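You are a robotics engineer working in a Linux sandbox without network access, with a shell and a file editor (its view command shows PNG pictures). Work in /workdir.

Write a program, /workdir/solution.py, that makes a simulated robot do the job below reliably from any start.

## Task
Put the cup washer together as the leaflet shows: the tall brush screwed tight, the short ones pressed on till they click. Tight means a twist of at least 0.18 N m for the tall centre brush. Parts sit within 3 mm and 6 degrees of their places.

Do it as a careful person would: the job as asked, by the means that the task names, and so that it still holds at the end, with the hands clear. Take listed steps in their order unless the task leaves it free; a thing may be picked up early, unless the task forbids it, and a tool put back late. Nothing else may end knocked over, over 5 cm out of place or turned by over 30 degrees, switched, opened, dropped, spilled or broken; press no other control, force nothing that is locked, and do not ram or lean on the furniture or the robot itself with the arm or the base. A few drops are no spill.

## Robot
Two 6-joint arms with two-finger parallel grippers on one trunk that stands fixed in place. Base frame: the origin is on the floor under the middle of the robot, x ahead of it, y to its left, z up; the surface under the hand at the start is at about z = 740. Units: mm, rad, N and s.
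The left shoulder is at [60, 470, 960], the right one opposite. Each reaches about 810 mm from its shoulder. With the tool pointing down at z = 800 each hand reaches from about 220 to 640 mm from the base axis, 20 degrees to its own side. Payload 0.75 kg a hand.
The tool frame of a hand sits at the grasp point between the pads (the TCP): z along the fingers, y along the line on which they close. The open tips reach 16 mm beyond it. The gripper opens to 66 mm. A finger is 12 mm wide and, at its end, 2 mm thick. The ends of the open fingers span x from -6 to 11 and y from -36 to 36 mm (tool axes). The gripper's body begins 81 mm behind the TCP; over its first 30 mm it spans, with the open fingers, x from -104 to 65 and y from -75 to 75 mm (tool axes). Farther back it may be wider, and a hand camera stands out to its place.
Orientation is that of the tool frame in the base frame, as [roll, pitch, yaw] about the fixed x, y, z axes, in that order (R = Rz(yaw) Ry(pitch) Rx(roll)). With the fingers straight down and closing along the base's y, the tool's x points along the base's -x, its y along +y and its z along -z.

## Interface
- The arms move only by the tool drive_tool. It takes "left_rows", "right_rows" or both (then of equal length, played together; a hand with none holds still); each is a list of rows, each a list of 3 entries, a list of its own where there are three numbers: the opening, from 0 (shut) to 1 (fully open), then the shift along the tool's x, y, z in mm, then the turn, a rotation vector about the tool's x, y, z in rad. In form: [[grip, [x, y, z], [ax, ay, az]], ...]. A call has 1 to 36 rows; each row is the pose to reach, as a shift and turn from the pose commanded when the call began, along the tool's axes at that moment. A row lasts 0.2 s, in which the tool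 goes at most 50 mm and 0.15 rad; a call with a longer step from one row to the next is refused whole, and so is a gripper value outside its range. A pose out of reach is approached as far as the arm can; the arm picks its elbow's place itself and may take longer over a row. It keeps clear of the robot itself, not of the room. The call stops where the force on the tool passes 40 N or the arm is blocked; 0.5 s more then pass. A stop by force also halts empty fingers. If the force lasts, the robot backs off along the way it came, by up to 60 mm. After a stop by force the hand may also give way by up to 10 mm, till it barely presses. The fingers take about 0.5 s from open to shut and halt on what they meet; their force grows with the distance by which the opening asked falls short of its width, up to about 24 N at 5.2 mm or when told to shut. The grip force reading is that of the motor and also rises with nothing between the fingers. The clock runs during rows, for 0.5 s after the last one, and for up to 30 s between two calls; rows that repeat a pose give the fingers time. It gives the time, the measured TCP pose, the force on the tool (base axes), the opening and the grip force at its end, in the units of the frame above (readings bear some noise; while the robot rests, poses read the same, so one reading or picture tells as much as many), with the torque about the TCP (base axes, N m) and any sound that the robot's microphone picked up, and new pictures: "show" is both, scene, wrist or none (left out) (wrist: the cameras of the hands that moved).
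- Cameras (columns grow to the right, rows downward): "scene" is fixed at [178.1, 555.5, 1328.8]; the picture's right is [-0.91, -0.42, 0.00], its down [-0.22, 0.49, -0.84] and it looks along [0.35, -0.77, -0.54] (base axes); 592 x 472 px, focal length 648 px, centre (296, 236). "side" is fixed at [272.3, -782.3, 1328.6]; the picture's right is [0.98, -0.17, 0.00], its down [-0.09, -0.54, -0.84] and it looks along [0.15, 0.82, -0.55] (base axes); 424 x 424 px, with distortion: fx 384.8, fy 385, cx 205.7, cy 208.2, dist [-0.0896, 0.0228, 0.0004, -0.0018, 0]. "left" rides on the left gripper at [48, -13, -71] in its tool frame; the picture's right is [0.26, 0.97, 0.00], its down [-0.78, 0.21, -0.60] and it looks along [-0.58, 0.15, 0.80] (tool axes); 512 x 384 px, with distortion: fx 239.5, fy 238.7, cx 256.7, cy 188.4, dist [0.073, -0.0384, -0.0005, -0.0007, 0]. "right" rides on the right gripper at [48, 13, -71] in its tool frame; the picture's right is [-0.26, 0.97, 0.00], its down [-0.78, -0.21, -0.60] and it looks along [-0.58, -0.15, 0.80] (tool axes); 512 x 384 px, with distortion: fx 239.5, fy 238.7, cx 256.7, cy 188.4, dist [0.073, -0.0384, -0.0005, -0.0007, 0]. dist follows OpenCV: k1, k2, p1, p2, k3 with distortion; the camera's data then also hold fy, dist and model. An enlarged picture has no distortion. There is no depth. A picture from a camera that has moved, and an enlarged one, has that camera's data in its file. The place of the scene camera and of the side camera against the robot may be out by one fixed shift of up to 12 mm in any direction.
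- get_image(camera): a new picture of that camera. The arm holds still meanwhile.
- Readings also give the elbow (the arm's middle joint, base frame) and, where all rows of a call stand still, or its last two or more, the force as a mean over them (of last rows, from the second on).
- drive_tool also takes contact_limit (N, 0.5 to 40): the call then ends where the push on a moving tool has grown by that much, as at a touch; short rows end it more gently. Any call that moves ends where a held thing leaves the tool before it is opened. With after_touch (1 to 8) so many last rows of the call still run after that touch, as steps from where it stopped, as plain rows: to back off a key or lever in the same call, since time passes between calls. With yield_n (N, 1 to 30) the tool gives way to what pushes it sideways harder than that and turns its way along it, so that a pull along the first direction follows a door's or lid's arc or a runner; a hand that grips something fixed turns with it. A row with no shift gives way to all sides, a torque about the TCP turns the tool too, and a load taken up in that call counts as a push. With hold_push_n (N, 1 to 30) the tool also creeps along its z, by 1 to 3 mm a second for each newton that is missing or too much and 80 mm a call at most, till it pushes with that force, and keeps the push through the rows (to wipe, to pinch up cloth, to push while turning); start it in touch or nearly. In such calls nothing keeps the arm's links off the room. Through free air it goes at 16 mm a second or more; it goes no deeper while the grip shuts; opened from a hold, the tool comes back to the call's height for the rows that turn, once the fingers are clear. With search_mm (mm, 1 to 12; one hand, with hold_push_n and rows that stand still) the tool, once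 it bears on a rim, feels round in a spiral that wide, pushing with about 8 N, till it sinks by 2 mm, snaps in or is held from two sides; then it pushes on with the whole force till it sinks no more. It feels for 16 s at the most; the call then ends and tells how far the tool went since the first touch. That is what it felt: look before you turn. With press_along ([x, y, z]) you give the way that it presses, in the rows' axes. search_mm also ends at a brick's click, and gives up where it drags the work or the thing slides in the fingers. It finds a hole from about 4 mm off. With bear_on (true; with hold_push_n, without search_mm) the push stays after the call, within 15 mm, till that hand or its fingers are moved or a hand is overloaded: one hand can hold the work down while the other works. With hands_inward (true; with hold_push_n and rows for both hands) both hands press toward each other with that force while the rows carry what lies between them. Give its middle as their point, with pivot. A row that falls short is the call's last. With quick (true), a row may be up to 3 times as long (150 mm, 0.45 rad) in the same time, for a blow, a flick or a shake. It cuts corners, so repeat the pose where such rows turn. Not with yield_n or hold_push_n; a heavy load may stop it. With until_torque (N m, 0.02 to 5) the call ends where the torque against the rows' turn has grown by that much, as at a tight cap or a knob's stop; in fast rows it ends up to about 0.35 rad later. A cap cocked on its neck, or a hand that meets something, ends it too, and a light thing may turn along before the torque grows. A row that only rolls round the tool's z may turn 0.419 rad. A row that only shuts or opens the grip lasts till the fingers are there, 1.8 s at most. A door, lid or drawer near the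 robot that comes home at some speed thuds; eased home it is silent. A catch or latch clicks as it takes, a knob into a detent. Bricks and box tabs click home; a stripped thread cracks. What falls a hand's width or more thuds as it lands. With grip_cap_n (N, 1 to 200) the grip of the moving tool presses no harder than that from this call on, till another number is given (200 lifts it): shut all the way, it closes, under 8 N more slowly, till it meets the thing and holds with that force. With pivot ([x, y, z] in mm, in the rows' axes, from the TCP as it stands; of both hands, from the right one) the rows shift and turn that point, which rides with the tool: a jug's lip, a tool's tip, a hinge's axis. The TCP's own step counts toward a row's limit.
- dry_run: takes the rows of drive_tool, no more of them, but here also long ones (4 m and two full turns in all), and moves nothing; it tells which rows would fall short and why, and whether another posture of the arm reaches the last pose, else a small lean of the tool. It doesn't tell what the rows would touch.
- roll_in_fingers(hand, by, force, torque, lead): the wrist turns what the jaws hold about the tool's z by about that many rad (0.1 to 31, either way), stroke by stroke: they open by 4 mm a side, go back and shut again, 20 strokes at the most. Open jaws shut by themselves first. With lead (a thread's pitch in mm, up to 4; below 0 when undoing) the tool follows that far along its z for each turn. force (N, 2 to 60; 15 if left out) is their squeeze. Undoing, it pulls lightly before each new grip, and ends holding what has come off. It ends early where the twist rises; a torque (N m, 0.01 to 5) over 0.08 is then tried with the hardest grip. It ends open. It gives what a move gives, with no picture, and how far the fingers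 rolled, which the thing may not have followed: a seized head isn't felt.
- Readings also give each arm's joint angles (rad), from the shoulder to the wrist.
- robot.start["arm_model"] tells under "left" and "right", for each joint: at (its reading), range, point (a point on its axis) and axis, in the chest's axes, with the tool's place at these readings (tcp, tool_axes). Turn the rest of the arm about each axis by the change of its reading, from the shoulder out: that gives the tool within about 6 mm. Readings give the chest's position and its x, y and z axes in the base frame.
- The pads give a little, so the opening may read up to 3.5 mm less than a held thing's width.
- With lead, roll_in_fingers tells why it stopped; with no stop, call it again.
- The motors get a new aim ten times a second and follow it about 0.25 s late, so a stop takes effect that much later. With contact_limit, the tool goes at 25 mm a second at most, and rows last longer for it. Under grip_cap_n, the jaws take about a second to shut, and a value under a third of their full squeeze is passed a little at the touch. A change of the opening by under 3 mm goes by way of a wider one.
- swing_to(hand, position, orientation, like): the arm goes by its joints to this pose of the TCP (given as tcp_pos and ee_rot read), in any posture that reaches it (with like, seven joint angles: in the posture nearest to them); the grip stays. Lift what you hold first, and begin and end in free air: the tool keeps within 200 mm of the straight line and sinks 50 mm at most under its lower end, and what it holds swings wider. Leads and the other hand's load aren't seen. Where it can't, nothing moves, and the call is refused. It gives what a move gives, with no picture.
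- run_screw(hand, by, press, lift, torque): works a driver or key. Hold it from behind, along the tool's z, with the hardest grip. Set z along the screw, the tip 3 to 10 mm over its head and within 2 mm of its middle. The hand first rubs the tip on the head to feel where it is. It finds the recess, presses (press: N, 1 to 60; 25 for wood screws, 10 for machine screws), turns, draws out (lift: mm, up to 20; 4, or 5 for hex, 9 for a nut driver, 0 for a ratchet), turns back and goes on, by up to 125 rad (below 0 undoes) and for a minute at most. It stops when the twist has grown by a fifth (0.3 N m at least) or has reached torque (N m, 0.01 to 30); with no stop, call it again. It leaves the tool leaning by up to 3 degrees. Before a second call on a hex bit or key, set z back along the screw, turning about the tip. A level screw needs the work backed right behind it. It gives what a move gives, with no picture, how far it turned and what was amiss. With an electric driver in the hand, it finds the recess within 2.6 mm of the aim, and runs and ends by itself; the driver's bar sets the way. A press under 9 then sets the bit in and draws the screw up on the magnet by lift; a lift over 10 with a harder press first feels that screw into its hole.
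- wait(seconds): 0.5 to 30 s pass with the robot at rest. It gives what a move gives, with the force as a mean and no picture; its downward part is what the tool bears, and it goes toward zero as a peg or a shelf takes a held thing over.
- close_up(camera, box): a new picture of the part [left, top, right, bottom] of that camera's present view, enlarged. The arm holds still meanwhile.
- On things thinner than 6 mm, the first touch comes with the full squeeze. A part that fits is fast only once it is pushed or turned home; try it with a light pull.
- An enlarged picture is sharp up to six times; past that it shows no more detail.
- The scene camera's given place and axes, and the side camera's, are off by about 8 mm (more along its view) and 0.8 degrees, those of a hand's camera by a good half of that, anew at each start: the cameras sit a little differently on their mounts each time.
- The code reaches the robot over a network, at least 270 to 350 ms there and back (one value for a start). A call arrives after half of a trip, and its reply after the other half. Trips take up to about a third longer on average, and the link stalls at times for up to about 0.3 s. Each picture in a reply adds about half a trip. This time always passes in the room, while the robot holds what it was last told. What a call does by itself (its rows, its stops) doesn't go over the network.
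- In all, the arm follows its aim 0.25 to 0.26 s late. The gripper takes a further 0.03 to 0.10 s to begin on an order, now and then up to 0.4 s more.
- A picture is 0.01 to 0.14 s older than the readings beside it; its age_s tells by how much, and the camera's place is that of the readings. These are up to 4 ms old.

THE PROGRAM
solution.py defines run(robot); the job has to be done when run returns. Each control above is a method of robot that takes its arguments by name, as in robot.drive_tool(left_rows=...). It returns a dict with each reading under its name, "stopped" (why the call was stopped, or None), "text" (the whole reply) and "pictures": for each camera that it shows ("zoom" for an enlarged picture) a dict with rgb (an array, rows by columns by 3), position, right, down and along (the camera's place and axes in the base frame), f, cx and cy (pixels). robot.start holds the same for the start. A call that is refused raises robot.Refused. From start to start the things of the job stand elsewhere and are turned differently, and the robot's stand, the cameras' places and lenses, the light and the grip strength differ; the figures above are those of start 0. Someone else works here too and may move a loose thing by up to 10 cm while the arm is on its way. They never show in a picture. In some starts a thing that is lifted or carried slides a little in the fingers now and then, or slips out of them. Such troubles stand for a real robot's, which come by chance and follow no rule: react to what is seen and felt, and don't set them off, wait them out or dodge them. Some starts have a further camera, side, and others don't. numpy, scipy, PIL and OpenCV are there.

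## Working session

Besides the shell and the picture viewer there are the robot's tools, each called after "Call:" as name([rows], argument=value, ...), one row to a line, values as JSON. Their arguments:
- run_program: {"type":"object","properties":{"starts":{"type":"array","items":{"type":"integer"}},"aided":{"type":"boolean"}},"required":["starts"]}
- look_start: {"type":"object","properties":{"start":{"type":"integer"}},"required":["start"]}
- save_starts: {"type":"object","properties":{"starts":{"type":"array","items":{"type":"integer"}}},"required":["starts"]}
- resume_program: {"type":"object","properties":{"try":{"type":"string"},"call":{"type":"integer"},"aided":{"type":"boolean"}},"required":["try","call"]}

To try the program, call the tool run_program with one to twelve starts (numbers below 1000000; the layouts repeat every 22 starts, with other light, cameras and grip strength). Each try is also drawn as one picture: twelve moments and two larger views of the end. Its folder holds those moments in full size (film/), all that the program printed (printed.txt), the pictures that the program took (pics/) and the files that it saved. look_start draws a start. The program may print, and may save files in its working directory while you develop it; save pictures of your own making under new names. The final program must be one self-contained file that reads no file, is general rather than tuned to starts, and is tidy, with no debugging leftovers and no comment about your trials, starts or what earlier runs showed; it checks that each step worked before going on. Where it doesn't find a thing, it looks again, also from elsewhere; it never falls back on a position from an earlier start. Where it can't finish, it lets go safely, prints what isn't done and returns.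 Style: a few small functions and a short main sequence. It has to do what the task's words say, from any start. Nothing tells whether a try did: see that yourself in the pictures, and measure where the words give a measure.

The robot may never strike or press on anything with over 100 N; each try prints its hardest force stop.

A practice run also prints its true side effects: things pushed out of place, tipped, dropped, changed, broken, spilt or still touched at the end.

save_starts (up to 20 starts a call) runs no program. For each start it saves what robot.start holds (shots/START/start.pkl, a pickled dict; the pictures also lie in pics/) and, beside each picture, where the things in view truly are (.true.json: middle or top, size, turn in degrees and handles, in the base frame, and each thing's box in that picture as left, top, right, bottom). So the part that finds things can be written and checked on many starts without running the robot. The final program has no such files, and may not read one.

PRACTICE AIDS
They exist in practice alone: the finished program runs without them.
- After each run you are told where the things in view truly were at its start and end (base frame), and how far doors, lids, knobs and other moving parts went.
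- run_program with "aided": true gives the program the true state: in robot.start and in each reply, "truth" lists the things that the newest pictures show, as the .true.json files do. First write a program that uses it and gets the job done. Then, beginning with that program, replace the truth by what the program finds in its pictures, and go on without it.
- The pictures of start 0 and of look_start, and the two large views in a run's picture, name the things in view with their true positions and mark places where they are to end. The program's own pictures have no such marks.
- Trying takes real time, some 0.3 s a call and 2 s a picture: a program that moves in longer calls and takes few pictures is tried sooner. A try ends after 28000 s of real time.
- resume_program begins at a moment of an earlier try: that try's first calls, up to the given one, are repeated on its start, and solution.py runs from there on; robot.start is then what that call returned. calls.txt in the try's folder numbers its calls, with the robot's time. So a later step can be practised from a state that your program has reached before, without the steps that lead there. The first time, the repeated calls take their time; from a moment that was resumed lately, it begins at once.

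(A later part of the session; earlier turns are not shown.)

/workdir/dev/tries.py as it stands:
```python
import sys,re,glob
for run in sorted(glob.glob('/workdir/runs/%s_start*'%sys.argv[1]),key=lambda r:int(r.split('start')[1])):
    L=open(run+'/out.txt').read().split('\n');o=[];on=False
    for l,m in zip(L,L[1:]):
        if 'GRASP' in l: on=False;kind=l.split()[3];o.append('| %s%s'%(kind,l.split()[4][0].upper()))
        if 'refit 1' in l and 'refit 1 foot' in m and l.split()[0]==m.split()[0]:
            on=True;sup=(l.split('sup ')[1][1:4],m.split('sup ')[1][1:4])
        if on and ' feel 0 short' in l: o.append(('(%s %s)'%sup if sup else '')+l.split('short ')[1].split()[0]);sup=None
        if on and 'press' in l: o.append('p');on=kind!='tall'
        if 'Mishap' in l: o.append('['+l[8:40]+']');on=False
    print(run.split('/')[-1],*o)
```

Call:
run_program(starts=[4,13,14,15,16,17,18,19,6,12,29,31], aided=true)

```text
start 4: the program ran to its end; ended at 1812 s after 755 calls; force stops 0; side effects: none; picture: runs/020_start4/film.png
truly, at the start (base frame, mm): cup washer foot middle [535.0, -15.0, 759.0], turned -90.0 degrees; splash pan middle [402.0, -168.0, 749.0], turned -83.0 degrees; tie ring middle [358.0, 35.0, 746.0], turned -45.0 degrees; tall centre brush middle [460.0, 160.0, 821.0], turned 90.0 degrees; short side brush middle [318.0, 160.0, 806.0], turned 90.0 degrees; short side brush middle [381.0, 201.0, 798.0], turned -119.0 degrees; short side brush middle [520.0, 210.0, 798.0], turned 176.0 degrees; short side brush middle [543.0, 136.0, 806.0], turned 85.0 degrees; brush rack middle [460.0, 160.0, 750.0], turned -90.0 degrees; noodle box middle [385.0, -300.0, 757.0], turned -2.0 degrees; mustard tub middle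 [535.0, -300.0, 760.0], turned -90.0 degrees; broth pack middle [365.0, -395.0, 772.0], turned -84.0 degrees; kimchi jar middle [500.0, -390.0, 770.0], turned -90.0 degrees; cup washer leaflet middle [745.0, -21.0, 873.0], turned -89.0 degrees
truly, at the end (base frame, mm): cup washer foot middle [358.0, 34.0, 759.0], turned -91.0 degrees; splash pan middle [358.0, 34.0, 765.0], turned -91.0 degrees; tie ring middle [358.0, 34.0, 862.0], turned 0.0 degrees; tall centre brush middle [358.0, 34.0, 833.0], turned 54.0 degrees; short side brush middle [357.0, -20.0, 818.0], turned 50.0 degrees; short side brush middle [412.0, 33.0, 818.0], turned -98.0 degrees; short side brush middle [304.0, 35.0, 818.0], turned -145.0 degrees; short side brush middle [359.0, 88.0, 818.0], turned 59.0 degrees; broth pack middle [365.0, -395.0, 772.0], turned -84.0 degrees; brown carton left bottom flap middle [360.0, -540.0, 748.0], turned to 0.0 degrees (shut 90.0, open 0.0); brown carton front bottom flap middle [356.0, -575.0, 742.0], turned to 0.0 degrees (shut 90.0, open 0.0); brown carton left wall middle [450.0, -540.0, 748.0], turned to 2.0 degrees (shut 90.0, open 0.0); kimchi jar middle [500.0, -390.0, 770.0], turned -90.0 degrees; brown carton middle [450.0, -575.0, 742.0], turned -90.0 degrees; noodle box middle [385.0, -300.0, 757.0], turned -2.0 degrees; brown carton left top flap middle [540.0, -540.0, 748.0], turned to 0.0 degrees (shut 90.0, open 0.0)
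truly, parts that move: brown carton left bottom flap turns from 90 (shut) to 0 (open) degrees: 0 at the start, 0 to 0 on the way, 0 at the end; brown carton left wall turns from 90 (shut) to 0 (open) degrees: 2 at the start, 2 to 2 on the way, 2 at the end; brown carton left top flap turns from 90 (shut) to 0 (open) degrees: 0 at the start, 0 to 0 on the way, 0 at the end; brown carton back bottom flap turns from 90 (shut) to 0 (open) degrees: 0 at the start, 0 to 0 on the way, 0 at the end; brown carton front bottom flap turns from 90 (shut) to 0 (open) degrees: 0 at the start, 0 to 0 on the way, 0 at the end; brown carton front top flap turns from 90 (shut) to 0 (open) degrees: 0 at the start, 0 to 0 on the way, 0 at the end

start 13: the program ran to its end; ended at 1817 s after 785 calls; force stops 0; side effects: none; picture: runs/020_start13/film.png
truly, at the start (base frame, mm): cup washer foot middle [472.0, -93.0, 759.0], turned -80.0 degrees; splash pan middle [325.0, -190.0, 749.0], turned -78.0 degrees; tie ring middle [273.0, 14.0, 746.0], turned -91.0 degrees; tall centre brush middle [398.0, 127.0, 821.0], turned 89.0 degrees; short side brush middle [275.0, 152.0, 806.0], turned -57.0 degrees; short side brush middle [324.0, 128.0, 806.0], turned 89.0 degrees; short side brush middle [542.0, 60.0, 798.0], turned 130.0 degrees; short side brush middle [540.0, 125.0, 806.0], turned 89.0 degrees; noodle box middle [335.0, -350.0, 757.0], turned -2.0 degrees; mustard tub middle [485.0, -350.0, 760.0], turned -90.0 degrees; brush rack middle [398.0, 127.0, 750.0], turned -91.0 degrees; broth pack middle [315.0, -445.0, 772.0], turned -84.0 degrees; kimchi jar middle [450.0, -440.0, 770.0], turned -90.0 degrees; cup washer leaflet middle [690.0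, -113.0, 873.0], turned -90.0 degrees
truly, at the end (base frame, mm): cup washer foot middle [329.0, 0.0, 759.0], turned -77.0 degrees; splash pan middle [328.0, -1.0, 765.0], turned -77.0 degrees; tie ring middle [329.0, -1.0, 862.0], turned 13.0 degrees; tall centre brush middle [329.0, 0.0, 833.0], turned 26.0 degrees; short side brush middle [342.0, -53.0, 818.0], turned -65.0 degrees; short side brush middle [381.0, 12.0, 818.0], turned 125.0 degrees; short side brush middle [316.0, 52.0, 818.0], turned 121.0 degrees; short side brush middle [276.0, -13.0, 818.0], turned 119.0 degrees; broth pack middle [315.0, -445.0, 772.0], turned -84.0 degrees; kimchi jar middle [450.0, -440.0, 770.0], turned -90.0 degrees; brown carton left wall middle [400.0, -590.0, 748.0], turned to 2.0 degrees (shut 90.0, open 0.0); brown carton left bottom flap middle [310.0, -590.0, 748.0], turned to 0.0 degrees (shut 90.0, open 0.0); noodle box middle [335.0, -350.0, 757.0], turned -2.0 degrees; brown carton middle [400.0, -625.0, 742.0], turned -90.0 degrees; brown carton front bottom flap middle [306.0, -625.0, 742.0], turned to 0.0 degrees (shut 90.0, open 0.0); brown carton left top flap middle [490.0, -590.0, 748.0], turned to 0.0 degrees (shut 90.0, open 0.0)
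truly, parts that move: brown carton left wall turns from 90 (shut) to 0 (open) degrees: 2 at the start, 2 to 2 on the way, 2 at the end; brown carton left bottom flap turns from 90 (shut) to 0 (open) degrees: 0 at the start, 0 to 0 on the way, 0 at the end; brown carton left top flap turns from 90 (shut) to 0 (open) degrees: 0 at the start, 0 to 0 on the way, 0 at the end; brown carton front bottom flap turns from 90 (shut) to 0 (open) degrees: 0 at the start, 0 to 0 on the way, 0 at the end; brown carton front top flap turns from 90 (shut) to 0 (open) degrees: 0 at the start, 0 to 0 on the way, 0 at the end

start 14: the program ran to its end; ended at 1312 s after 581 calls; force stops 0; side effects: none; picture: runs/020_start14/film.png
truly, at the start (base frame, mm): cup washer foot middle [540.0, 49.0, 759.0], turned -87.0 degrees; splash pan middle [381.0, -98.0, 749.0], turned -80.0 degrees; tie ring middle [358.0, 85.0, 746.0], turned -45.0 degrees; tall centre brush middle [460.0, 210.0, 821.0], turned 90.0 degrees; short side brush middle [318.0, 210.0, 806.0], turned 90.0 degrees; short side brush middle [387.0, 257.0, 798.0], turned -88.0 degrees; short side brush middle [535.0, 233.0, 806.0], turned 117.0 degrees; short side brush middle [602.0, 210.0, 806.0], turned 90.0 degrees; noodle box middle [385.0, -250.0, 757.0], turned -2.0 degrees; brush rack middle [460.0, 210.0, 750.0], turned -90.0 degrees; mustard tub middle [535.0, -250.0, 760.0], turned -90.0 degrees; broth pack middle [365.0, -345.0, 772.0], turned -84.0 degrees; kimchi jar middle [500.0, -340.0, 770.0], turned -90.0 degrees; cup washer leaflet middle [745.0, 15.0, 873.0], turned -90.0 degrees
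truly, at the end (base frame, mm): cup washer foot middle [395.0, 63.0, 759.0], turned -91.0 degrees; splash pan middle [394.0, 63.0, 765.0], turned 179.0 degrees; tie ring middle [395.0, 63.0, 862.0], turned -1.0 degrees; tall centre brush middle [395.0, 63.0, 833.0], turned 48.0 degrees; short side brush middle [394.0, 9.0, 818.0], turned 37.0 degrees; short side brush middle [449.0, 62.0, 818.0], turned -22.0 degrees; short side brush middle [341.0, 64.0, 818.0], turned 141.0 degrees; short side brush middle [396.0, 117.0, 818.0], turned 44.0 degrees; brown carton left bottom flap middle [360.0, -490.0, 748.0], turned to 0.0 degrees (shut 90.0, open 0.0); brown carton front bottom flap middle [356.0, -525.0, 742.0], turned to 0.0 degrees (shut 90.0, open 0.0); brown carton left wall middle [450.0, -490.0, 748.0], turned to 2.0 degrees (shut 90.0, open 0.0); brown carton middle [450.0, -525.0, 742.0], turned -90.0 degrees; kimchi jar middle [500.0, -340.0, 770.0], turned -90.0 degrees; brown carton left top flap middle [540.0, -490.0, 748.0], turned to 0.0 degrees (shut 90.0, open 0.0); brown carton back bottom flap middle [356.0, -675.0, 751.0], turned to 0.0 degrees (shut 90.0, open 0.0); brown carton front top flap middle [544.0, -525.0, 742.0], turned to 0.0 degrees (shut 90.0, open 0.0)
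truly, parts that move: brown carton left bottom flap turns from 90 (shut) to 0 (open) degrees: 0 at the start, 0 to 0 on the way, 0 at the end; brown carton front bottom flap turns from 90 (shut) to 0 (open) degrees: 0 at the start, 0 to 0 on the way, 0 at the end; brown carton left wall turns from 90 (shut) to 0 (open) degrees: 2 at the start, 2 to 2 on the way, 2 at the end; brown carton left top flap turns from 90 (shut) to 0 (open) degrees: 0 at the start, 0 to 0 on the way, 0 at the end; brown carton back bottom flap turns from 90 (shut) to 0 (open) degrees: 0 at the start, 0 to 0 on the way, 0 at the end; brown carton front top flap turns from 90 (shut) to 0 (open) degrees: 0 at the start, 0 to 0 on the way, 0 at the end; brown carton back top flap turns from 90 (shut) to 0 (open) degrees: 0 at the start, 0 to 0 on the way, 0 at the end

start 15: the program ran to its end; ended at 1617 s after 676 calls; force stops 0; side effects: none; picture: runs/020_start15/film.png
truly, at the start (base frame, mm): cup washer foot middle [545.0, -80.0, 759.0], turned -89.0 degrees; splash pan middle [374.0, -201.0, 749.0], turned -84.0 degrees; tie ring middle [358.0, -15.0, 746.0], turned -45.0 degrees; tall centre brush middle [460.0, 110.0, 821.0], turned 90.0 degrees; short side brush middle [276.0, 142.0, 798.0], turned -21.0 degrees; short side brush middle [386.0, 110.0, 806.0], turned 90.0 degrees; short side brush middle [534.0, 110.0, 806.0], turned 90.0 degrees; short side brush middle [602.0, 110.0, 806.0], turned 90.0 degrees; brush rack middle [460.0, 110.0, 750.0], turned -90.0 degrees; noodle box middle [385.0, -350.0, 757.0], turned -2.0 degrees
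truly, at the end (base frame, mm): cup washer foot middle [350.0, -15.0, 759.0], turned -88.0 degrees; splash pan middle [350.0, -16.0, 765.0], turned -178.0 degrees; tie ring middle [350.0, -16.0, 862.0], turned -87.0 degrees; tall centre brush middle [350.0, -15.0, 833.0], turned 53.0 degrees; short side brush middle [296.0, -18.0, 818.0], turned 171.0 degrees; short side brush middle [352.0, -69.0, 818.0], turned 55.0 degrees; short side brush middle [404.0, -13.0, 818.0], turned 116.0 degrees; short side brush middle [347.0, 39.0, 818.0], turned 71.0 degrees; broth pack middle [365.0, -445.0, 772.0], turned -84.0 degrees; brown carton left bottom flap middle [360.0, -590.0, 748.0], turned to 0.0 degrees (shut 90.0, open 0.0); kimchi jar middle [500.0, -440.0, 770.0], turned -90.0 degrees; noodle box middle [385.0, -350.0, 757.0], turned -2.0 degrees; brown carton left wall middle [450.0, -590.0, 748.0], turned to 2.0 degrees (shut 90.0, open 0.0); brown carton front bottom flap middle [356.0, -625.0, 742.0], turned to 0.0 degrees (shut 90.0, open 0.0); brown carton middle [450.0, -625.0, 742.0], turned -90.0 degrees; brown carton left top flap middle [540.0, -590.0, 748.0], turned to 0.0 degrees (shut 90.0, open 0.0)
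truly, parts that move: brown carton left bottom flap turns from 90 (shut) to 0 (open) degrees: 0 at the start, 0 to 0 on the way, 0 at the end; brown carton left wall turns from 90 (shut) to 0 (open) degrees: 2 at the start, 2 to 2 on the way, 2 at the end; brown carton front bottom flap turns from 90 (shut) to 0 (open) degrees: 0 at the start, 0 to 0 on the way, 0 at the end; brown carton left top flap turns from 90 (shut) to 0 (open) degrees: 0 at the start, 0 to 0 on the way, 0 at the end

start 16: the program ran to its end; ended at 1868 s after 770 calls; force stops 0; side effects: none; picture: runs/020_start16/film.png
truly, at the start (base frame, mm): cup washer foot middle [547.0, 26.0, 759.0], turned -90.0 degrees; splash pan middle [446.0, -162.0, 749.0], turned -77.0 degrees; tie ring middle [358.0, 35.0, 746.0], turned -45.0 degrees; tall centre brush middle [460.0, 160.0, 821.0], turned 90.0 degrees; short side brush middle [288.0, 209.0, 798.0], turned 91.0 degrees; short side brush middle [386.0, 203.0, 798.0], turned 124.0 degrees; short side brush middle [534.0, 160.0, 806.0], turned 90.0 degrees; short side brush middle [605.0, 200.0, 798.0], turned 27.0 degrees; brush rack middle [460.0, 160.0, 750.0], turned -90.0 degrees; noodle box middle [385.0, -300.0, 757.0], turned -2.0 degrees; broth pack middle [365.0, -395.0, 772.0], turned -84.0 degrees
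truly, at the end (base frame, mm): cup washer foot middle [356.0, 35.0, 759.0], turned -93.0 degrees; splash pan middle [356.0, 34.0, 765.0], turned -93.0 degrees; tie ring middle [356.0, 35.0, 862.0], turned -2.0 degrees; tall centre brush middle [356.0, 35.0, 833.0], turned 52.0 degrees; short side brush middle [302.0, 37.0, 818.0], turned 99.0 degrees; short side brush middle [353.0, -19.0, 818.0], turned 77.0 degrees; short side brush middle [410.0, 32.0, 818.0], turned 110.0 degrees; short side brush middle [358.0, 89.0, 818.0], turned -21.0 degrees; broth pack middle [365.0, -395.0, 772.0], turned -84.0 degrees; brown carton left bottom flap middle [360.0, -540.0, 748.0], turned to 0.0 degrees (shut 90.0, open 0.0); brown carton left wall middle [450.0, -540.0, 748.0], turned to 2.0 degrees (shut 90.0, open 0.0); brown carton front bottom flap middle [356.0, -575.0, 742.0], turned to 0.0 degrees (shut 90.0, open 0.0); kimchi jar middle [500.0, -390.0, 770.0], turned -90.0 degrees; brown carton middle [450.0, -575.0, 742.0], turned -90.0 degrees; noodle box middle [385.0, -300.0, 757.0], turned -2.0 degrees; brown carton left top flap middle [540.0, -540.0, 748.0], turned to 0.0 degrees (shut 90.0, open 0.0)
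truly, parts that move: brown carton left bottom flap turns from 90 (shut) to 0 (open) degrees: 0 at the start, 0 to 0 on the way, 0 at the end; brown carton left wall turns from 90 (shut) to 0 (open) degrees: 2 at the start, 2 to 2 on the way, 2 at the end; brown carton front bottom flap turns from 90 (shut) to 0 (open) degrees: 0 at the start, 0 to 0 on the way, 0 at the end; brown carton left top flap turns from 90 (shut) to 0 (open) degrees: 0 at the start, 0 to 0 on the way, 0 at the end; brown carton front top flap turns from 90 (shut) to 0 (open) degrees: 0 at the start, 0 to 0 on the way, 0 at the end

start 17: the program ran to its end; ended at 1569 s after 676 calls; force stops 0; side effects: none; picture: runs/020_start17/film.png
truly, at the start (base frame, mm): cup washer foot middle [535.0, 35.0, 759.0], turned -90.0 degrees; splash pan middle [384.0, -90.0, 749.0], turned -86.0 degrees; tie ring middle [358.0, 85.0, 746.0], turned -45.0 degrees; tall centre brush middle [460.0, 210.0, 821.0], turned 90.0 degrees; short side brush middle [318.0, 210.0, 806.0], turned 90.0 degrees; short side brush middle [386.0, 210.0, 806.0], turned 90.0 degrees; short side brush middle [538.0, 167.0, 798.0], turned 0.0 degrees; short side brush middle [598.0, 189.0, 806.0], turned -95.0 degrees; noodle box middle [385.0, -250.0, 757.0], turned -2.0 degrees; brush rack middle [460.0, 210.0, 750.0], turned -90.0 degrees; mustard tub middle [535.0, -250.0, 760.0], turned -90.0 degrees; broth pack middle [365.0, -345.0, 772.0], turned -84.0 degrees; kimchi jar middle [500.0, -340.0, 770.0], turned -90.0 degrees; cup washer leaflet middle [745.0, 15.0, 873.0], turned -90.0 degrees
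truly, at the end (base frame, mm): cup washer foot middle [370.0, 85.0, 759.0], turned -92.0 degrees; splash pan middle [370.0, 85.0, 765.0], turned -92.0 degrees; tie ring middle [370.0, 86.0, 862.0], turned -2.0 degrees; tall centre brush middle [370.0, 85.0, 833.0], turned 22.0 degrees; short side brush middle [368.0, 31.0, 818.0], turned 52.0 degrees; short side brush middle [424.0, 83.0, 818.0], turned 123.0 degrees; short side brush middle [316.0, 87.0, 818.0], turned 54.0 degrees; short side brush middle [372.0, 139.0, 818.0], turned -120.0 degrees; brown carton left bottom flap middle [360.0, -490.0, 748.0], turned to 0.0 degrees (shut 90.0, open 0.0); brown carton front bottom flap middle [356.0, -525.0, 742.0], turned to 0.0 degrees (shut 90.0, open 0.0); broth pack middle [365.0, -345.0, 772.0], turned -84.0 degrees; brown carton left wall middle [450.0, -490.0, 748.0], turned to 2.0 degrees (shut 90.0, open 0.0); brown carton middle [450.0, -525.0, 742.0], turned -90.0 degrees; kimchi jar middle [500.0, -340.0, 770.0], turned -90.0 degrees; brown carton back bottom flap middle [356.0, -675.0, 751.0], turned to 0.0 degrees (shut 90.0, open 0.0); brown carton left top flap middle [540.0, -490.0, 748.0], turned to 0.0 degrees (shut 90.0, open 0.0)
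truly, parts that move: brown carton left bottom flap turns from 90 (shut) to 0 (open) degrees: 0 at the start, 0 to 0 on the way, 0 at the end; brown carton front bottom flap turns from 90 (shut) to 0 (open) degrees: 0 at the start, 0 to 0 on the way, 0 at the end; brown carton left wall turns from 90 (shut) to 0 (open) degrees: 2 at the start, 2 to 2 on the way, 2 at the end; brown carton back bottom flap turns from 90 (shut) to 0 (open) degrees: 0 at the start, 0 to 0 on the way, 0 at the end; brown carton back wall turns from 90 (shut) to 0 (open) degrees: 178 at the start, 178 to 178 on the way, 178 at the end; brown carton left top flap turns from 90 (shut) to 0 (open) degrees: 0 at the start, 0 to 0 on the way, 0 at the end; brown carton front top flap turns from 90 (shut) to 0 (open) degrees: 0 at the start, 0 to 0 on the way, 0 at the end

start 18: the program ran to its end; ended at 1350 s after 586 calls; force stops 0; side effects: none; picture: runs/020_start18/film.png
truly, at the start (base frame, mm): cup washer foot middle [585.0, 35.0, 759.0], turned -90.0 degrees; splash pan middle [425.0, -90.0, 749.0], turned -78.0 degrees; tie ring middle [408.0, 85.0, 746.0], turned -45.0 degrees; tall centre brush middle [510.0, 210.0, 821.0], turned 90.0 degrees; short side brush middle [343.0, 257.0, 798.0], turned 43.0 degrees; short side brush middle [436.0, 210.0, 806.0], turned 90.0 degrees; short side brush middle [576.0, 236.0, 806.0], turned 175.0 degrees; short side brush middle [664.0, 225.0, 806.0], turned 89.0 degrees; brush rack middle [510.0, 210.0, 750.0], turned -90.0 degrees; noodle box middle [435.0, -250.0, 757.0], turned -2.0 degrees; broth pack middle [415.0, -345.0, 772.0], turned -84.0 degrees; mustard tub middle [585.0, -250.0, 760.0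], turned -90.0 degrees; kimchi jar middle [550.0, -340.0, 770.0], turned -90.0 degrees
truly, at the end (base frame, mm): cup washer foot middle [404.0, 82.0, 759.0], turned -99.0 degrees; splash pan middle [404.0, 82.0, 765.0], turned -98.0 degrees; tie ring middle [404.0, 81.0, 862.0], turned -9.0 degrees; tall centre brush middle [404.0, 82.0, 833.0], turned 25.0 degrees; short side brush middle [413.0, 135.0, 818.0], turned 7.0 degrees; short side brush middle [396.0, 29.0, 818.0], turned 14.0 degrees; short side brush middle [458.0, 74.0, 818.0], turned -174.0 degrees; short side brush middle [351.0, 90.0, 818.0], turned 58.0 degrees; brown carton left bottom flap middle [410.0, -490.0, 748.0], turned to 0.0 degrees (shut 90.0, open 0.0); brown carton front bottom flap middle [406.0, -525.0, 742.0], turned to 0.0 degrees (shut 90.0, open 0.0); broth pack middle [415.0, -345.0, 772.0], turned -84.0 degrees; brown carton left wall middle [500.0, -490.0, 748.0], turned to 2.0 degrees (shut 90.0, open 0.0); brown carton back bottom flap middle [406.0, -675.0, 751.0], turned to 0.0 degrees (shut 90.0, open 0.0); kimchi jar middle [550.0, -340.0, 770.0], turned -90.0 degrees; brown carton back wall middle [500.0, -675.0, 751.0], turned to 178.0 degrees (shut 90.0, open 0.0); brown carton left top flap middle [590.0, -490.0, 748.0], turned to 0.0 degrees (shut 90.0, open 0.0)
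truly, parts that move: brown carton left bottom flap turns from 90 (shut) to 0 (open) degrees: 0 at the start, 0 to 0 on the way, 0 at the end; brown carton front bottom flap turns from 90 (shut) to 0 (open) degrees: 0 at the start, 0 to 0 on the way, 0 at the end; brown carton left wall turns from 90 (shut) to 0 (open) degrees: 2 at the start, 2 to 2 on the way, 2 at the end; brown carton back bottom flap turns from 90 (shut) to 0 (open) degrees: 0 at the start, 0 to 0 on the way, 0 at the end; brown carton left top flap turns from 90 (shut) to 0 (open) degrees: 0 at the start, 0 to 0 on the way, 0 at the end; brown carton back wall turns from 90 (shut) to 0 (open) degrees: 178 at the start, 178 to 178 on the way, 178 at the end; brown carton front top flap turns from 90 (shut) to 0 (open) degrees: 0 at the start, 0 to 0 on the way, 0 at the end

start 19: the program ran to its end; ended at 1292 s after 574 calls; force stops 0; side effects: none; picture: runs/020_start19/film.png
truly, at the start (base frame, mm): cup washer foot middle [535.0, -15.0, 759.0], turned -90.0 degrees; splash pan middle [383.0, -149.0, 749.0], turned -74.0 degrees; tie ring middle [358.0, 35.0, 746.0], turned -45.0 degrees; tall centre brush middle [460.0, 160.0, 821.0], turned 90.0 degrees; short side brush middle [302.0, 168.0, 806.0], turned -36.0 degrees; short side brush middle [386.0, 160.0, 806.0], turned 90.0 degrees; short side brush middle [534.0, 160.0, 806.0], turned 90.0 degrees; short side brush middle [595.0, 185.0, 806.0], turned 53.0 degrees; brush rack middle [460.0, 160.0, 750.0], turned -90.0 degrees; noodle box middle [385.0, -300.0, 757.0], turned -2.0 degrees; broth pack middle [365.0, -395.0, 772.0], turned -84.0 degrees
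truly, at the end (base frame, mm): cup washer foot middle [356.0, 34.0, 759.0], turned -91.0 degrees; splash pan middle [355.0, 34.0, 765.0], turned 179.0 degrees; tie ring middle [355.0, 34.0, 862.0], turned -1.0 degrees; tall centre brush middle [356.0, 34.0, 833.0], turned 57.0 degrees; short side brush middle [355.0, -20.0, 818.0], turned -81.0 degrees; short side brush middle [410.0, 33.0, 818.0], turned 134.0 degrees; short side brush middle [302.0, 35.0, 818.0], turned 111.0 degrees; short side brush middle [356.0, 88.0, 818.0], turned 7.0 degrees; broth pack middle [365.0, -395.0, 772.0], turned -84.0 degrees; brown carton left bottom flap middle [360.0, -540.0, 748.0], turned to 0.0 degrees (shut 90.0, open 0.0); brown carton left wall middle [450.0, -540.0, 748.0], turned to 2.0 degrees (shut 90.0, open 0.0); brown carton front bottom flap middle [356.0, -575.0, 742.0], turned to 0.0 degrees (shut 90.0, open 0.0); kimchi jar middle [500.0, -390.0, 770.0], turned -90.0 degrees; brown carton middle [450.0, -575.0, 742.0], turned -90.0 degrees; brown carton left top flap middle [540.0, -540.0, 748.0], turned to 0.0 degrees (shut 90.0, open 0.0); noodle box middle [385.0, -300.0, 757.0], turned -2.0 degrees
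truly, parts that move: brown carton left bottom flap turns from 90 (shut) to 0 (open) degrees: 0 at the start, 0 to 0 on the way, 0 at the end; brown carton left wall turns from 90 (shut) to 0 (open) degrees: 2 at the start, 2 to 2 on the way, 2 at the end; brown carton front bottom flap turns from 90 (shut) to 0 (open) degrees: 0 at the start, 0 to 0 on the way, 0 at the end; brown carton left top flap turns from 90 (shut) to 0 (open) degrees: 0 at the start, 0 to 0 on the way, 0 at the end; brown carton back bottom flap turns from 90 (shut) to 0 (open) degrees: 0 at the start, 0 to 0 on the way, 0 at the end

start 6: the program ran to its end; ended at 1296 s after 584 calls; force stops 0; side effects: none; picture: runs/020_start6/film.png
truly, at the start (base frame, mm): cup washer foot middle [540.0, -74.0, 759.0], turned -93.0 degrees; splash pan middle [401.0, -213.0, 749.0], turned -80.0 degrees; tie ring middle [358.0, -15.0, 746.0], turned -45.0 degrees; tall centre brush middle [460.0, 110.0, 821.0], turned 90.0 degrees; short side brush middle [318.0, 110.0, 806.0], turned 90.0 degrees; short side brush middle [383.0, 153.0, 798.0], turned 172.0 degrees; short side brush middle [534.0, 110.0, 806.0], turned 90.0 degrees; short side brush middle [602.0, 110.0, 806.0], turned 90.0 degrees; brush rack middle [460.0, 110.0, 750.0], turned -90.0 degrees; noodle box middle [385.0, -350.0, 757.0], turned -2.0 degrees; broth pack middle [365.0, -445.0, 772.0], turned -84.0 degrees; mustard tub middle [535.0, -350.0, 760.0], turned -90.0 degrees; kimchi jar middle [500.0, -440.0, 770.0], turned -90.0 degrees
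truly, at the end (base frame, mm): cup washer foot middle [347.0, -14.0, 759.0], turned -96.0 degrees; splash pan middle [347.0, -14.0, 765.0], turned -6.0 degrees; tie ring middle [347.0, -13.0, 862.0], turned -6.0 degrees; tall centre brush middle [347.0, -14.0, 833.0], turned 67.0 degrees; short side brush middle [400.0, -20.0, 818.0], turned 129.0 degrees; short side brush middle [341.0, -68.0, 818.0], turned 118.0 degrees; short side brush middle [293.0, -8.0, 818.0], turned 84.0 degrees; short side brush middle [352.0, 40.0, 818.0], turned 86.0 degrees; broth pack middle [365.0, -445.0, 772.0], turned -84.0 degrees; kimchi jar middle [500.0, -440.0, 770.0], turned -90.0 degrees; brown carton left bottom flap middle [360.0, -590.0, 748.0], turned to 0.0 degrees (shut 90.0, open 0.0); noodle box middle [385.0, -350.0, 757.0], turned -2.0 degrees; brown carton left wall middle [450.0, -590.0, 748.0], turned to 2.0 degrees (shut 90.0, open 0.0); brown carton front bottom flap middle [356.0, -625.0, 742.0], turned to 0.0 degrees (shut 90.0, open 0.0); brown carton middle [450.0, -625.0, 742.0], turned -90.0 degrees; brown carton left top flap middle [540.0, -590.0, 748.0], turned to 0.0 degrees (shut 90.0, open 0.0)
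truly, parts that move: brown carton left bottom flap turns from 90 (shut) to 0 (open) degrees: 0 at the start, 0 to 0 on the way, 0 at the end; brown carton left wall turns from 90 (shut) to 0 (open) degrees: 2 at the start, 2 to 2 on the way, 2 at the end; brown carton front bottom flap turns from 90 (shut) to 0 (open) degrees: 0 at the start, 0 to 0 on the way, 0 at the end; brown carton left top flap turns from 90 (shut) to 0 (open) degrees: 0 at the start, 0 to 0 on the way, 0 at the end; brown carton front top flap turns from 90 (shut) to 0 (open) degrees: 0 at the start, 0 to 0 on the way, 0 at the end

start 12: the program ran to its end; ended at 1289 s after 576 calls; force stops 0; side effects: none; picture: runs/020_start12/film.png
truly, at the start (base frame, mm): cup washer foot middle [535.0, -15.0, 759.0], turned -90.0 degrees; splash pan middle [368.0, -139.0, 749.0], turned -81.0 degrees; tie ring middle [358.0, 35.0, 746.0], turned -45.0 degrees; tall centre brush middle [460.0, 160.0, 821.0], turned 90.0 degrees; short side brush middle [318.0, 160.0, 806.0], turned 90.0 degrees; short side brush middle [386.0, 160.0, 806.0], turned 90.0 degrees; short side brush middle [534.0, 160.0, 806.0], turned 90.0 degrees; short side brush middle [602.0, 160.0, 806.0], turned 90.0 degrees; noodle box middle [385.0, -300.0, 757.0], turned -2.0 degrees; brush rack middle [460.0, 160.0, 750.0], turned -90.0 degrees; mustard tub middle [535.0, -300.0, 760.0], turned -90.0 degrees; broth pack middle [365.0, -395.0, 772.0], turned -84.0 degrees; kimchi jar middle [500.0, -390.0, 770.0], turned -90.0 degrees; cup washer leaflet middle [741.0, -25.0, 873.0], turned -91.0 degrees
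truly, at the end (base frame, mm): cup washer foot middle [350.0, 35.0, 759.0], turned -92.0 degrees; splash pan middle [350.0, 34.0, 765.0], turned -91.0 degrees; tie ring middle [350.0, 34.0, 862.0], turned -1.0 degrees; tall centre brush middle [350.0, 35.0, 833.0], turned 33.0 degrees; short side brush middle [349.0, -19.0, 818.0], turned 44.0 degrees; short side brush middle [404.0, 33.0, 818.0], turned 133.0 degrees; short side brush middle [296.0, 36.0, 818.0], turned 110.0 degrees; short side brush middle [352.0, 89.0, 818.0], turned 43.0 degrees; broth pack middle [365.0, -395.0, 772.0], turned -84.0 degrees; brown carton left bottom flap middle [360.0, -540.0, 748.0], turned to 0.0 degrees (shut 90.0, open 0.0); brown carton left wall middle [450.0, -540.0, 748.0], turned to 2.0 degrees (shut 90.0, open 0.0); brown carton front bottom flap middle [356.0, -575.0, 742.0], turned to 0.0 degrees (shut 90.0, open 0.0); kimchi jar middle [500.0, -390.0, 770.0], turned -90.0 degrees; brown carton middle [450.0, -575.0, 742.0], turned -90.0 degrees; noodle box middle [385.0, -300.0, 757.0], turned -2.0 degrees; brown carton left top flap middle [540.0, -540.0, 748.0], turned to 0.0 degrees (shut 90.0, open 0.0)
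truly, parts that move: brown carton left bottom flap turns from 90 (shut) to 0 (open) degrees: 0 at the start, 0 to 0 on the way, 0 at the end; brown carton left wall turns from 90 (shut) to 0 (open) degrees: 2 at the start, 2 to 2 on the way, 2 at the end; brown carton front bottom flap turns from 90 (shut) to 0 (open) degrees: 0 at the start, 0 to 0 on the way, 0 at the end; brown carton left top flap turns from 90 (shut) to 0 (open) degrees: 0 at the start, 0 to 0 on the way, 0 at the end; brown carton front top flap turns from 90 (shut) to 0 (open) degrees: 0 at the start, 0 to 0 on the way, 0 at the end

start 29: the program ran to its end; ended at 2062 s after 874 calls; force stops 0; side effects: none; picture: runs/020_start29/film.png
truly, at the start (base frame, mm): cup washer foot middle [485.0, -65.0, 759.0], turned -90.0 degrees; splash pan middle [326.0, -200.0, 749.0], turned -70.0 degrees; tie ring middle [308.0, -15.0, 746.0], turned -45.0 degrees; tall centre brush middle [410.0, 110.0, 821.0], turned 90.0 degrees; short side brush middle [276.0, 136.0, 806.0], turned 27.0 degrees; short side brush middle [336.0, 110.0, 806.0], turned 90.0 degrees; short side brush middle [484.0, 127.0, 806.0], turned -21.0 degrees; short side brush middle [573.0, 26.0, 760.0], turned -165.0 degrees; brush rack middle [410.0, 110.0, 750.0], turned -90.0 degrees; noodle box middle [335.0, -350.0, 757.0], turned -2.0 degrees; mustard tub middle [485.0, -350.0, 760.0], turned -90.0 degrees; broth pack middle [315.0, -445.0, 772.0], turned -84.0 degrees; kimchi jar middle [450.0, -440.0, 770.0], turned -90.0 degrees; cup washer leaflet middle [698.0, -91.0, 873.0], turned -89.0 degrees
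truly, at the end (base frame, mm): cup washer foot middle [292.0, -15.0, 759.0], turned -90.0 degrees; splash pan middle [292.0, -15.0, 765.0], turned -90.0 degrees; tie ring middle [292.0, -15.0, 862.0], turned 1.0 degrees; tall centre brush middle [292.0, -15.0, 833.0], turned 33.0 degrees; short side brush middle [346.0, -15.0, 818.0], turned 78.0 degrees; short side brush middle [238.0, -15.0, 818.0], turned 146.0 degrees; short side brush middle [292.0, -69.0, 818.0], turned -73.0 degrees; short side brush middle [292.0, 39.0, 818.0], turned -100.0 degrees; broth pack middle [315.0, -445.0, 772.0], turned -84.0 degrees; kimchi jar middle [450.0, -440.0, 770.0], turned -90.0 degrees; brown carton left bottom flap middle [310.0, -590.0, 748.0], turned to 0.0 degrees (shut 90.0, open 0.0); brown carton left wall middle [400.0, -590.0, 748.0], turned to 2.0 degrees (shut 90.0, open 0.0); noodle box middle [335.0, -350.0, 757.0], turned -2.0 degrees; brown carton front bottom flap middle [306.0, -625.0, 742.0], turned to 0.0 degrees (shut 90.0, open 0.0); brown carton middle [400.0, -625.0, 742.0], turned -90.0 degrees; brown carton left top flap middle [490.0, -590.0, 748.0], turned to 0.0 degrees (shut 90.0, open 0.0)
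truly, parts that move: brown carton left wall turns from 90 (shut) to 0 (open) degrees: 2 at the start, 2 to 2 on the way, 2 at the end; brown carton left bottom flap turns from 90 (shut) to 0 (open) degrees: 0 at the start, 0 to 0 on the way, 0 at the end; brown carton front bottom flap turns from 90 (shut) to 0 (open) degrees: 0 at the start, 0 to 0 on the way, 0 at the end; brown carton left top flap turns from 90 (shut) to 0 (open) degrees: 0 at the start, 0 to 0 on the way, 0 at the end; brown carton front top flap turns from 90 (shut) to 0 (open) degrees: 0 at the start, 0 to 0 on the way, 0 at the end

start 31: the program ran to its end; ended at 1422 s after 632 calls; force stops 0; side effects: none; picture: runs/020_start31/film.png
truly, at the start (base frame, mm): cup washer foot middle [526.0, -33.0, 759.0], turned -92.0 degrees; splash pan middle [375.0, -140.0, 749.0], turned -78.0 degrees; tie ring middle [348.0, 40.0, 746.0], turned -1.0 degrees; tall centre brush middle [499.0, 172.0, 821.0], turned 94.0 degrees; short side brush middle [292.0, 200.0, 798.0], turned -67.0 degrees; short side brush middle [401.0, 180.0, 806.0], turned -41.0 degrees; short side brush middle [515.0, 94.0, 798.0], turned 173.0 degrees; short side brush middle [713.0, 179.0, 798.0], turned 48.0 degrees; brush rack middle [460.0, 160.0, 750.0], turned -90.0 degrees; noodle box middle [385.0, -300.0, 757.0], turned -2.0 degrees
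truly, at the end (base frame, mm): cup washer foot middle [386.0, 36.0, 759.0], turned -93.0 degrees; splash pan middle [386.0, 35.0, 765.0], turned 177.0 degrees; tie ring middle [387.0, 37.0, 862.0], turned -3.0 degrees; tall centre brush middle [386.0, 36.0, 833.0], turned 32.0 degrees; short side brush middle [384.0, -18.0, 818.0], turned 41.0 degrees; short side brush middle [440.0, 33.0, 818.0], turned 1.0 degrees; short side brush middle [333.0, 39.0, 818.0], turned 168.0 degrees; short side brush middle [389.0, 90.0, 818.0], turned -31.0 degrees; broth pack middle [365.0, -395.0, 772.0], turned -84.0 degrees; brown carton left bottom flap middle [360.0, -540.0, 748.0], turned to 0.0 degrees (shut 90.0, open 0.0); brown carton left wall middle [450.0, -540.0, 748.0], turned to 2.0 degrees (shut 90.0, open 0.0); brown carton front bottom flap middle [356.0, -575.0, 742.0], turned to 0.0 degrees (shut 90.0, open 0.0); kimchi jar middle [500.0, -390.0, 770.0], turned -90.0 degrees; brown carton middle [450.0, -575.0, 742.0], turned -90.0 degrees; noodle box middle [385.0, -300.0, 757.0], turned -2.0 degrees; brown carton left top flap middle [540.0, -540.0, 748.0], turned to 0.0 degrees (shut 90.0, open 0.0)
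truly, parts that move: brown carton left bottom flap turns from 90 (shut) to 0 (open) degrees: 0 at the start, 0 to 0 on the way, 0 at the end; brown carton left wall turns from 90 (shut) to 0 (open) degrees: 2 at the start, 2 to 2 on the way, 2 at the end; brown carton front bottom flap turns from 90 (shut) to 0 (open) degrees: 0 at the start, 0 to 0 on the way, 0 at the end; brown carton left top flap turns from 90 (shut) to 0 (open) degrees: 0 at the start, 0 to 0 on the way, 0 at the end; brown carton front top flap turns from 90 (shut) to 0 (open) degrees: 0 at the start, 0 to 0 on the way, 0 at the end
```

```bash
cd /workdir; python dev/tries.py 020; grep -h "Mishap\|REFUSED\|Traceback\|thud\|pop\|crack" runs/020_start*/out.txt | sed 's/#[0-9]* t=[0-9.]*//' | cut -c1-140 | sort | uniq -c; grep -h "put together\|Stopped" runs/020_start*/out.txt | sort | uniq -c
```

```text
020_start4 | ringR | footR [the foot is not where it should ] [of the parts I find only: foot, ] | footR | panR (.51 .60)0.6 p | tallL (.69 .53)2.9 p | shortL (.44 .80)0.1 p | shortL (.44 .70)0.8 p | shortL (.44 .76)1.7 p | shortL (.58 .53)1.5 p | ringR (.69 .62)1.6 p
020_start6 | ringR | footR | panR (.37 .66)0.4 p | tallL (.72 .63)3.1 p | shortL (.50 .70)0.1 p | shortL (.34 .66)4.3 p | shortL (.52 .67)2.2 p | shortL (.38 .52)2.6 p | ringR (.77 .64)1.0 p
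020_start12 | ringR | footR | panR (.27 .75)0.0 p | tallL (.76 .58)3.2 p | shortL (.47 .73)1.3 p | shortL (.56 .69)0.2 p | shortL (.48 .69)1.6 p | shortL (.55 .50)2.8 p | ringR (.70 .56)1.0 p
020_start13 | ringR [stopped in row 11 (right hand): ] | ringR [the tie ring is not where it sho] | ringR | footR | panR (.37 .75)1.0 p | tallL (.78 .59)3.9 p | shortL (.48 .72)4.2 p | shortL (.50 .66)1.6 p | shortL (.47 .69)0.9 p | shortL (.51 .43)1.2 p | ringR (.76 .60)1.5 p
020_start14 | ringR | footL | panR (.66 .77)1.1 p | tallL (.71 .61)3.3 p | shortL (.56 .82)0.8 p | shortL (.56 .71)2.4 p | shortL (.49 .67)1.8 p | shortL (.59 .51)2.3 p | ringR (.79 .58)0.1 p
020_start15 | ringR | footR [the foot is not where it should ] | footR | panR (.31 .76)0.3 p | tallL (.67 .60)3.1 p | shortL (.46 .74)1.1 p | shortL (.53 .71)0.9 p | shortL (.52 .74)5.5 p | shortL (.51 .50)1.7 p | ringR (.79 .65)0.5 p
020_start16 | ringR | footR | panR (.25 .57)3.1 p | tallL (.59 .67)2.7 p | shortL (.40 .77)4.5 p | shortL (.46 .71)0.1 p | shortL (.47 .73)3.0 p | shortL (.58 .59)-0.1 p [I find no way to bring the tie r] | ringR [the tie ring is not where it sho] | ringR (.65 .52)1.1 p
020_start17 | ringR | footR | panR (.51 .60)-0.2 p | tallL (.72 .59)2.2 p | shortL (.52 .70)0.9 p | shortL (.50 .71)1.6 p | shortL (.40 .55)1.7 p | shortL [the short brush is not where it ] | shortL (.54 .62)2.5 p | ringR (.54 .58)-0.3 p
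020_start18 | ringR | footL | panR (.55 .74)-0.7 p | tallL (.74 .59)3.1 p | shortL (.49 .81)-0.4 p | shortL (.59 .71)4.5 p | shortL (.48 .70)0.7 p | shortL (.35 .62)0.8 p | ringR (.76 .61)-0.1 p
020_start19 | ringR | footR | panR (.31 .62)-0.5 p | tallL (.70 .66)3.1 p | shortL (.46 .83)1.6 p | shortL (.46 .76)0.1 p | shortL (.41 .70)0.5 p | shortL (.58 .55)1.5 p | ringR (.58 .54)0.1 p
020_start29 | ringR | footR | panR [the splash pan is not where it s] | panR (.27 .77)-0.1 p | tallL (.68 .52)4.5 p | shortL (.33 .71)1.8 p | shortL (.44 .68)2.6 p | shortL (.47 .54)4.5 p | shortL | shortR [a pose is out of reach] [a pose is out of reach] [a pose is out of reach] [a pose is out of reach] [a pose is out of reach] | shortR (.51 .62)1.7 p | ringR (.64 .64)1.3 p
020_start31 | ringR | shortL | footR | panR (.47 .64)1.6 p | tallL (.73 .60)2.6 p | shortL (.52 .71)1.8 p | shortL (.50 .81)1.8 p | shortL (.40 .64)1.1 p | shortL (.32 .46)18.0 (.24 .49)1.6 p | ringR (.71 .53)1.0 p
      1 Mishap: I find no way to bring the tie ring to its place
      5 Mishap: a pose is out of reach
      1 Mishap: of the parts I find only: foot, pan, ring, tall, short, short, short
      1 Mishap: stopped in row 11 (right hand): the held thing left the tool; the commanded pose is now the measured one
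      2 Mishap: the foot is not where it should be
      1 Mishap: the short brush is not where it should be
      1 Mishap: the splash pan is not where it should be
      2 Mishap: the tie ring is not where it should be
     12 The cup washer is put together.
```

```bash
cd /workdir && for r in runs/020_start*; do echo $r $(grep -c stroke $r/out.txt) $(grep stroke $r/out.txt | tail -1 | cut -c1-150); done; ls runs/020_start4 | grep -v fit_ ; cat runs/020_start4/printed.txt | head
```

```text
runs/020_start12 5 #347 t=784 stroke [0.04, 0.09, 0.07, 0.08, 0.02, 0.08, 0.13, 0.09, 0.1, 0.16, 0.38] [347.1 35. 904.4] 26.7
runs/020_start13 5 #555 t=1326 stroke [0.07, 0.08, 0.03, 0.04, 0.09, 0.09, 0.09, 0.08, 0.05, 0.19, 0.43] [332.2 2.8 903.1] 26.8
runs/020_start14 5 #348 t=801 stroke [0.05, 0.04, 0.01, 0.07, 0.07, 0.05, 0.05, 0.05, 0.07, 0.07, 0.43] [393. 62.7 902.4] 26.5
runs/020_start15 5 #441 t=1084 stroke [0.07, 0.06, 0.09, 0.1, 0.07, 0.06, 0.06, 0.01, 0.07, 0.07, 0.3] [350.8 -12.5 903.5] 26.6
runs/020_start16 5 #349 t=805 stroke [0.01, -0.01, 0.04, 0.0, 0.08, 0.07, 0.06, 0.05, 0.05, 0.06, 0.31] [351.5 36.7 903.5] 26.6
runs/020_start17 5 #345 t=778 stroke [0.05, 0.08, 0.09, 0.03, 0.03, 0.03, 0.01, 0.03, 0.03, 0.08, 0.41] [371.3 85.8 901.9] 26.7
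runs/020_start18 5 #357 t=836 stroke [0.05, 0.07, 0.1, 0.1, 0.09, 0.09, 0.05, 0.04, 0.07, 0.18, 0.46] [405.8 82.5 903.6] 26.4
runs/020_start19 5 #346 t=790 stroke [0.02, 0.03, 0.03, 0.06, 0.09, 0.07, 0.07, 0.05, -0.02, 0.13, 0.3] [351.1 34.4 901. ] 26.5
runs/020_start29 5 #448 t=1075 stroke [0.07, 0.05, 0.07, 0.09, 0.06, 0.06, 0.11, 0.04, 0.04, 0.13, 0.38] [297.8 -12.6 904.1] 26.5
runs/020_start31 5 #389 t=890 stroke [0.05, 0.07, 0.02, 0.1, 0.1, 0.06, 0.07, 0.06, 0.15, 0.27, 0.37] [386.3 34.4 900.4] 26.8
runs/020_start4 5 #523 t=1301 stroke [0.08, 0.07, 0.01, 0.03, 0.04, 0.04, 0.06, 0.07, 0.05, 0.06, 0.29] [355.2 37.2 905. ] 26.6
runs/020_start6 5 #352 t=790 stroke [0.02, 0.04, 0.06, 0.04, 0.11, 0.04, 0.05, 0.03, 0.06, 0.06, 0.36] [341.7 -11.9 903.1] 26.8
calls.pkl
calls.txt
film
film.png
out.txt
pics
printed.txt
solution.py
state_405.pkl
state_537.pkl
state_580.pkl
state_623.pkl
state_666.pkl
state_707.pkl
```

```bash
cd /workdir && grep -n -B8 -A3 "Mishap: a pose" runs/020_start29/out.txt | cut -c1-230 | head -50
```

```text
138-#656 t=1537   refit 3 short [464.3  -0.2 758.6] tilt 90.3 err [ 6.3  4.8 -0.4] truetilt 90 sup 0.59 x [6.6 2.2 1. ] [ 0.9 -1.9  0. ]
139-#656 t=1537 GRASP short right eff 2.31 [451. -54. 764.] -> [ 277. -214.  853.] tilt 0.58 1.00
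140-#662 t=1554   refit 1 short [464.9  -0.3 760.5] tilt 90.2 err [6.9 4.7 1.5] truetilt 90 sup 0.66 x [-2.   0.7 -0. ] [ 0. -0.  0.]
141-#664 t=1557   refit 1 short [465.2  -0.5 759.9] tilt 90.3 err [7.2 4.5 0.9] truetilt 90 sup 0.64 x [0.7 0.3 0.1] [0. 0. 0.]
142-#668 t=1565   feel 0 short 0.1 [-0.1  1.6  1. ] w 31.7
143-#670 t=1568   width 11.7 33.0 off [-2.4  0.2 -0.3  0.1 -0.5 -0.5]
144-#685 t=1601   feel -15 short -0.2 [ 0.5  0.5 -0.2] w 11.7
145-   #689 t=1607.7 right hand out of reach, approached as far as the arm can: row 4 (row 4: joint 5 at its end (1 is at the shoulder); short by 7.0 mm and 0.0 rad)
146:Mishap: a pose is out of reach
147-   #692 t=1611.4 right hand out of reach, approached as far as the arm can: row 2 (row 2: joint 5 at its end (1 is at the shoulder); short by 7.0 mm and 0.0 rad)
148:Mishap: a pose is out of reach
149-   #693 t=1612.6 right hand out of reach, approached as far as the arm can: row 2 (row 2: joint 5 at its end (1 is at the shoulder); short by 10.0 mm and 0.0 rad)
150:Mishap: a pose is out of reach
151-   #694 t=1613.9 right hand out of reach, approached as far as the arm can: row 2 (row 2: joint 5 at its end (1 is at the shoulder); short by 8.0 mm and 0.0 rad)
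152:Mishap: a pose is out of reach
153-   #695 t=1615.1 right hand out of reach, approached as far as the arm can: row 2 (row 2: joint 5 at its end (1 is at the shoulder); short by 11.0 mm and 0.0 rad)
154:Mishap: a pose is out of reach
155-#787 t=1844   found foot [299.  -11.8 758.5] tilt 0.0 err [ 7.   3.2 -0.5] truetilt 0 sup 0.45
156-#787 t=1844   found ring [ 500.9 -230.1  746.2] tilt 0.1 err [8.9 3.9 0.2] truetilt 0 sup 0.43
157-#787 t=1844   found short [ 272.6 -216.1  798.1] tilt 0.1 err [8.6 2.9 0.1] truetilt 0 sup 0.31
```

```bash
cd /workdir && for s in 4 13 15 16 17 29; do echo "== $s"; grep -B2 "Mishap: .*not where\|Mishap: of the\|Mishap: I find" runs/020_start$s/out.txt | cut -c1-170; done
```

```text
== 4
#136 t=360   refit 1 foot [533.1  -9.8 758.7] tilt 0.2 err [ 82.1 -38.8  -0.3] truetilt 0 sup 0.04 x [0.1 0.5 0. ] [ 0.  0. -0.]
#136 t=360   width 29.6 0.0 off [  0.5   0.4 -46.   -0.1   0.1  -0.2]
Mishap: the foot is not where it should be
--
      [ 1.1  0.1  0.1 -1.5  2.  -0.3  0.1 -0.  -0.6 -1.6] [-1.4  1.3 -0.6] [-0.1 -0.1 -0.1]
      [ 1.2  0.1  0.3 -1.9 -1.4 -3.2 -0.   0.6 -0.9 -1.9] [ 5.1 -3.9  5.1] [-0.3 -0.3 -0.3]
Mishap: of the parts I find only: foot, pan, ring, tall, short, short, short
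== 13
#205 t=552   refit 1 ring [267.4  14.7 745.8] tilt 0.1 err [-28.6  56.7  -0.2] truetilt 0 sup 0.04 x [-0.2 -0.1  0. ] [ 0.   0.  -0.1]
#205 t=552   width 25.8 0.0 off [ -0.1   0.6 -45.9   0.   -0.1   0. ]
Mishap: the tie ring is not where it should be
== 15
#137 t=366   refit 1 foot [545.5 -76.9 758.8] tilt 0.1 err [ 65.5 -60.9  -0.2] truetilt 0 sup 0.03 x [-1.1 -0.8 -0. ] [ 0. -0. -0.]
#137 t=366   width 29.4 0.0 off [ -2.2  -0.4 -45.2  -0.1  -0.1  -0.3]
Mishap: the foot is not where it should be
== 16
#533 t=1201   refit 3 foot [351.3  34.7 758.2] tilt 0.2 err [-4.7 -0.3 -0.8] truetilt 0 sup 0.61 x [ 1.2  1.  -0.1] [ 0.  -0.   0.3]
#533 t=1201 STEP ring real 1320
Mishap: I find no way to bring the tie ring to its place
--
#628 t=1481   refit 1 ring [ 642.3 -328.9  745.7] tilt 0.1 err [25.3  4.1 -0.3] truetilt 0 sup 0.10 x [-0.1 -2.   0. ] [-0. -0. -0.]
#628 t=1481   width 25.8 0.1 off [  1.1  -3.3 -44.3   0.1  -0.3  -0.1]
Mishap: the tie ring is not where it should be
== 17
#493 t=1101   refit 1 short [596.9 186.3 808.9] tilt 0.1 err [-1.1 -2.7  2.9] truetilt 0 sup 0.19 x [ 1.3  0.8 -0. ] [-0.  0. -0.]
#493 t=1101   width 31.7 0.1 off [  0.7  -0.8 -45.5  -0.1  -0.1  -0.3]
Mishap: the short brush is not where it should be
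== 29
#191 t=473   refit 1 pan [ 335.  -197.8  748.9] tilt 0.0 err [39.   8.2 -0.1] truetilt 0 sup 0.02 x [ 0.6 -0.9  0. ] [ 0.  0. -0.]
#191 t=473   width 24.3 0.0 off [ -0.3   0.9 -46.1   0.1  -0.3   0. ]
Mishap: the splash pan is not where it should be
```

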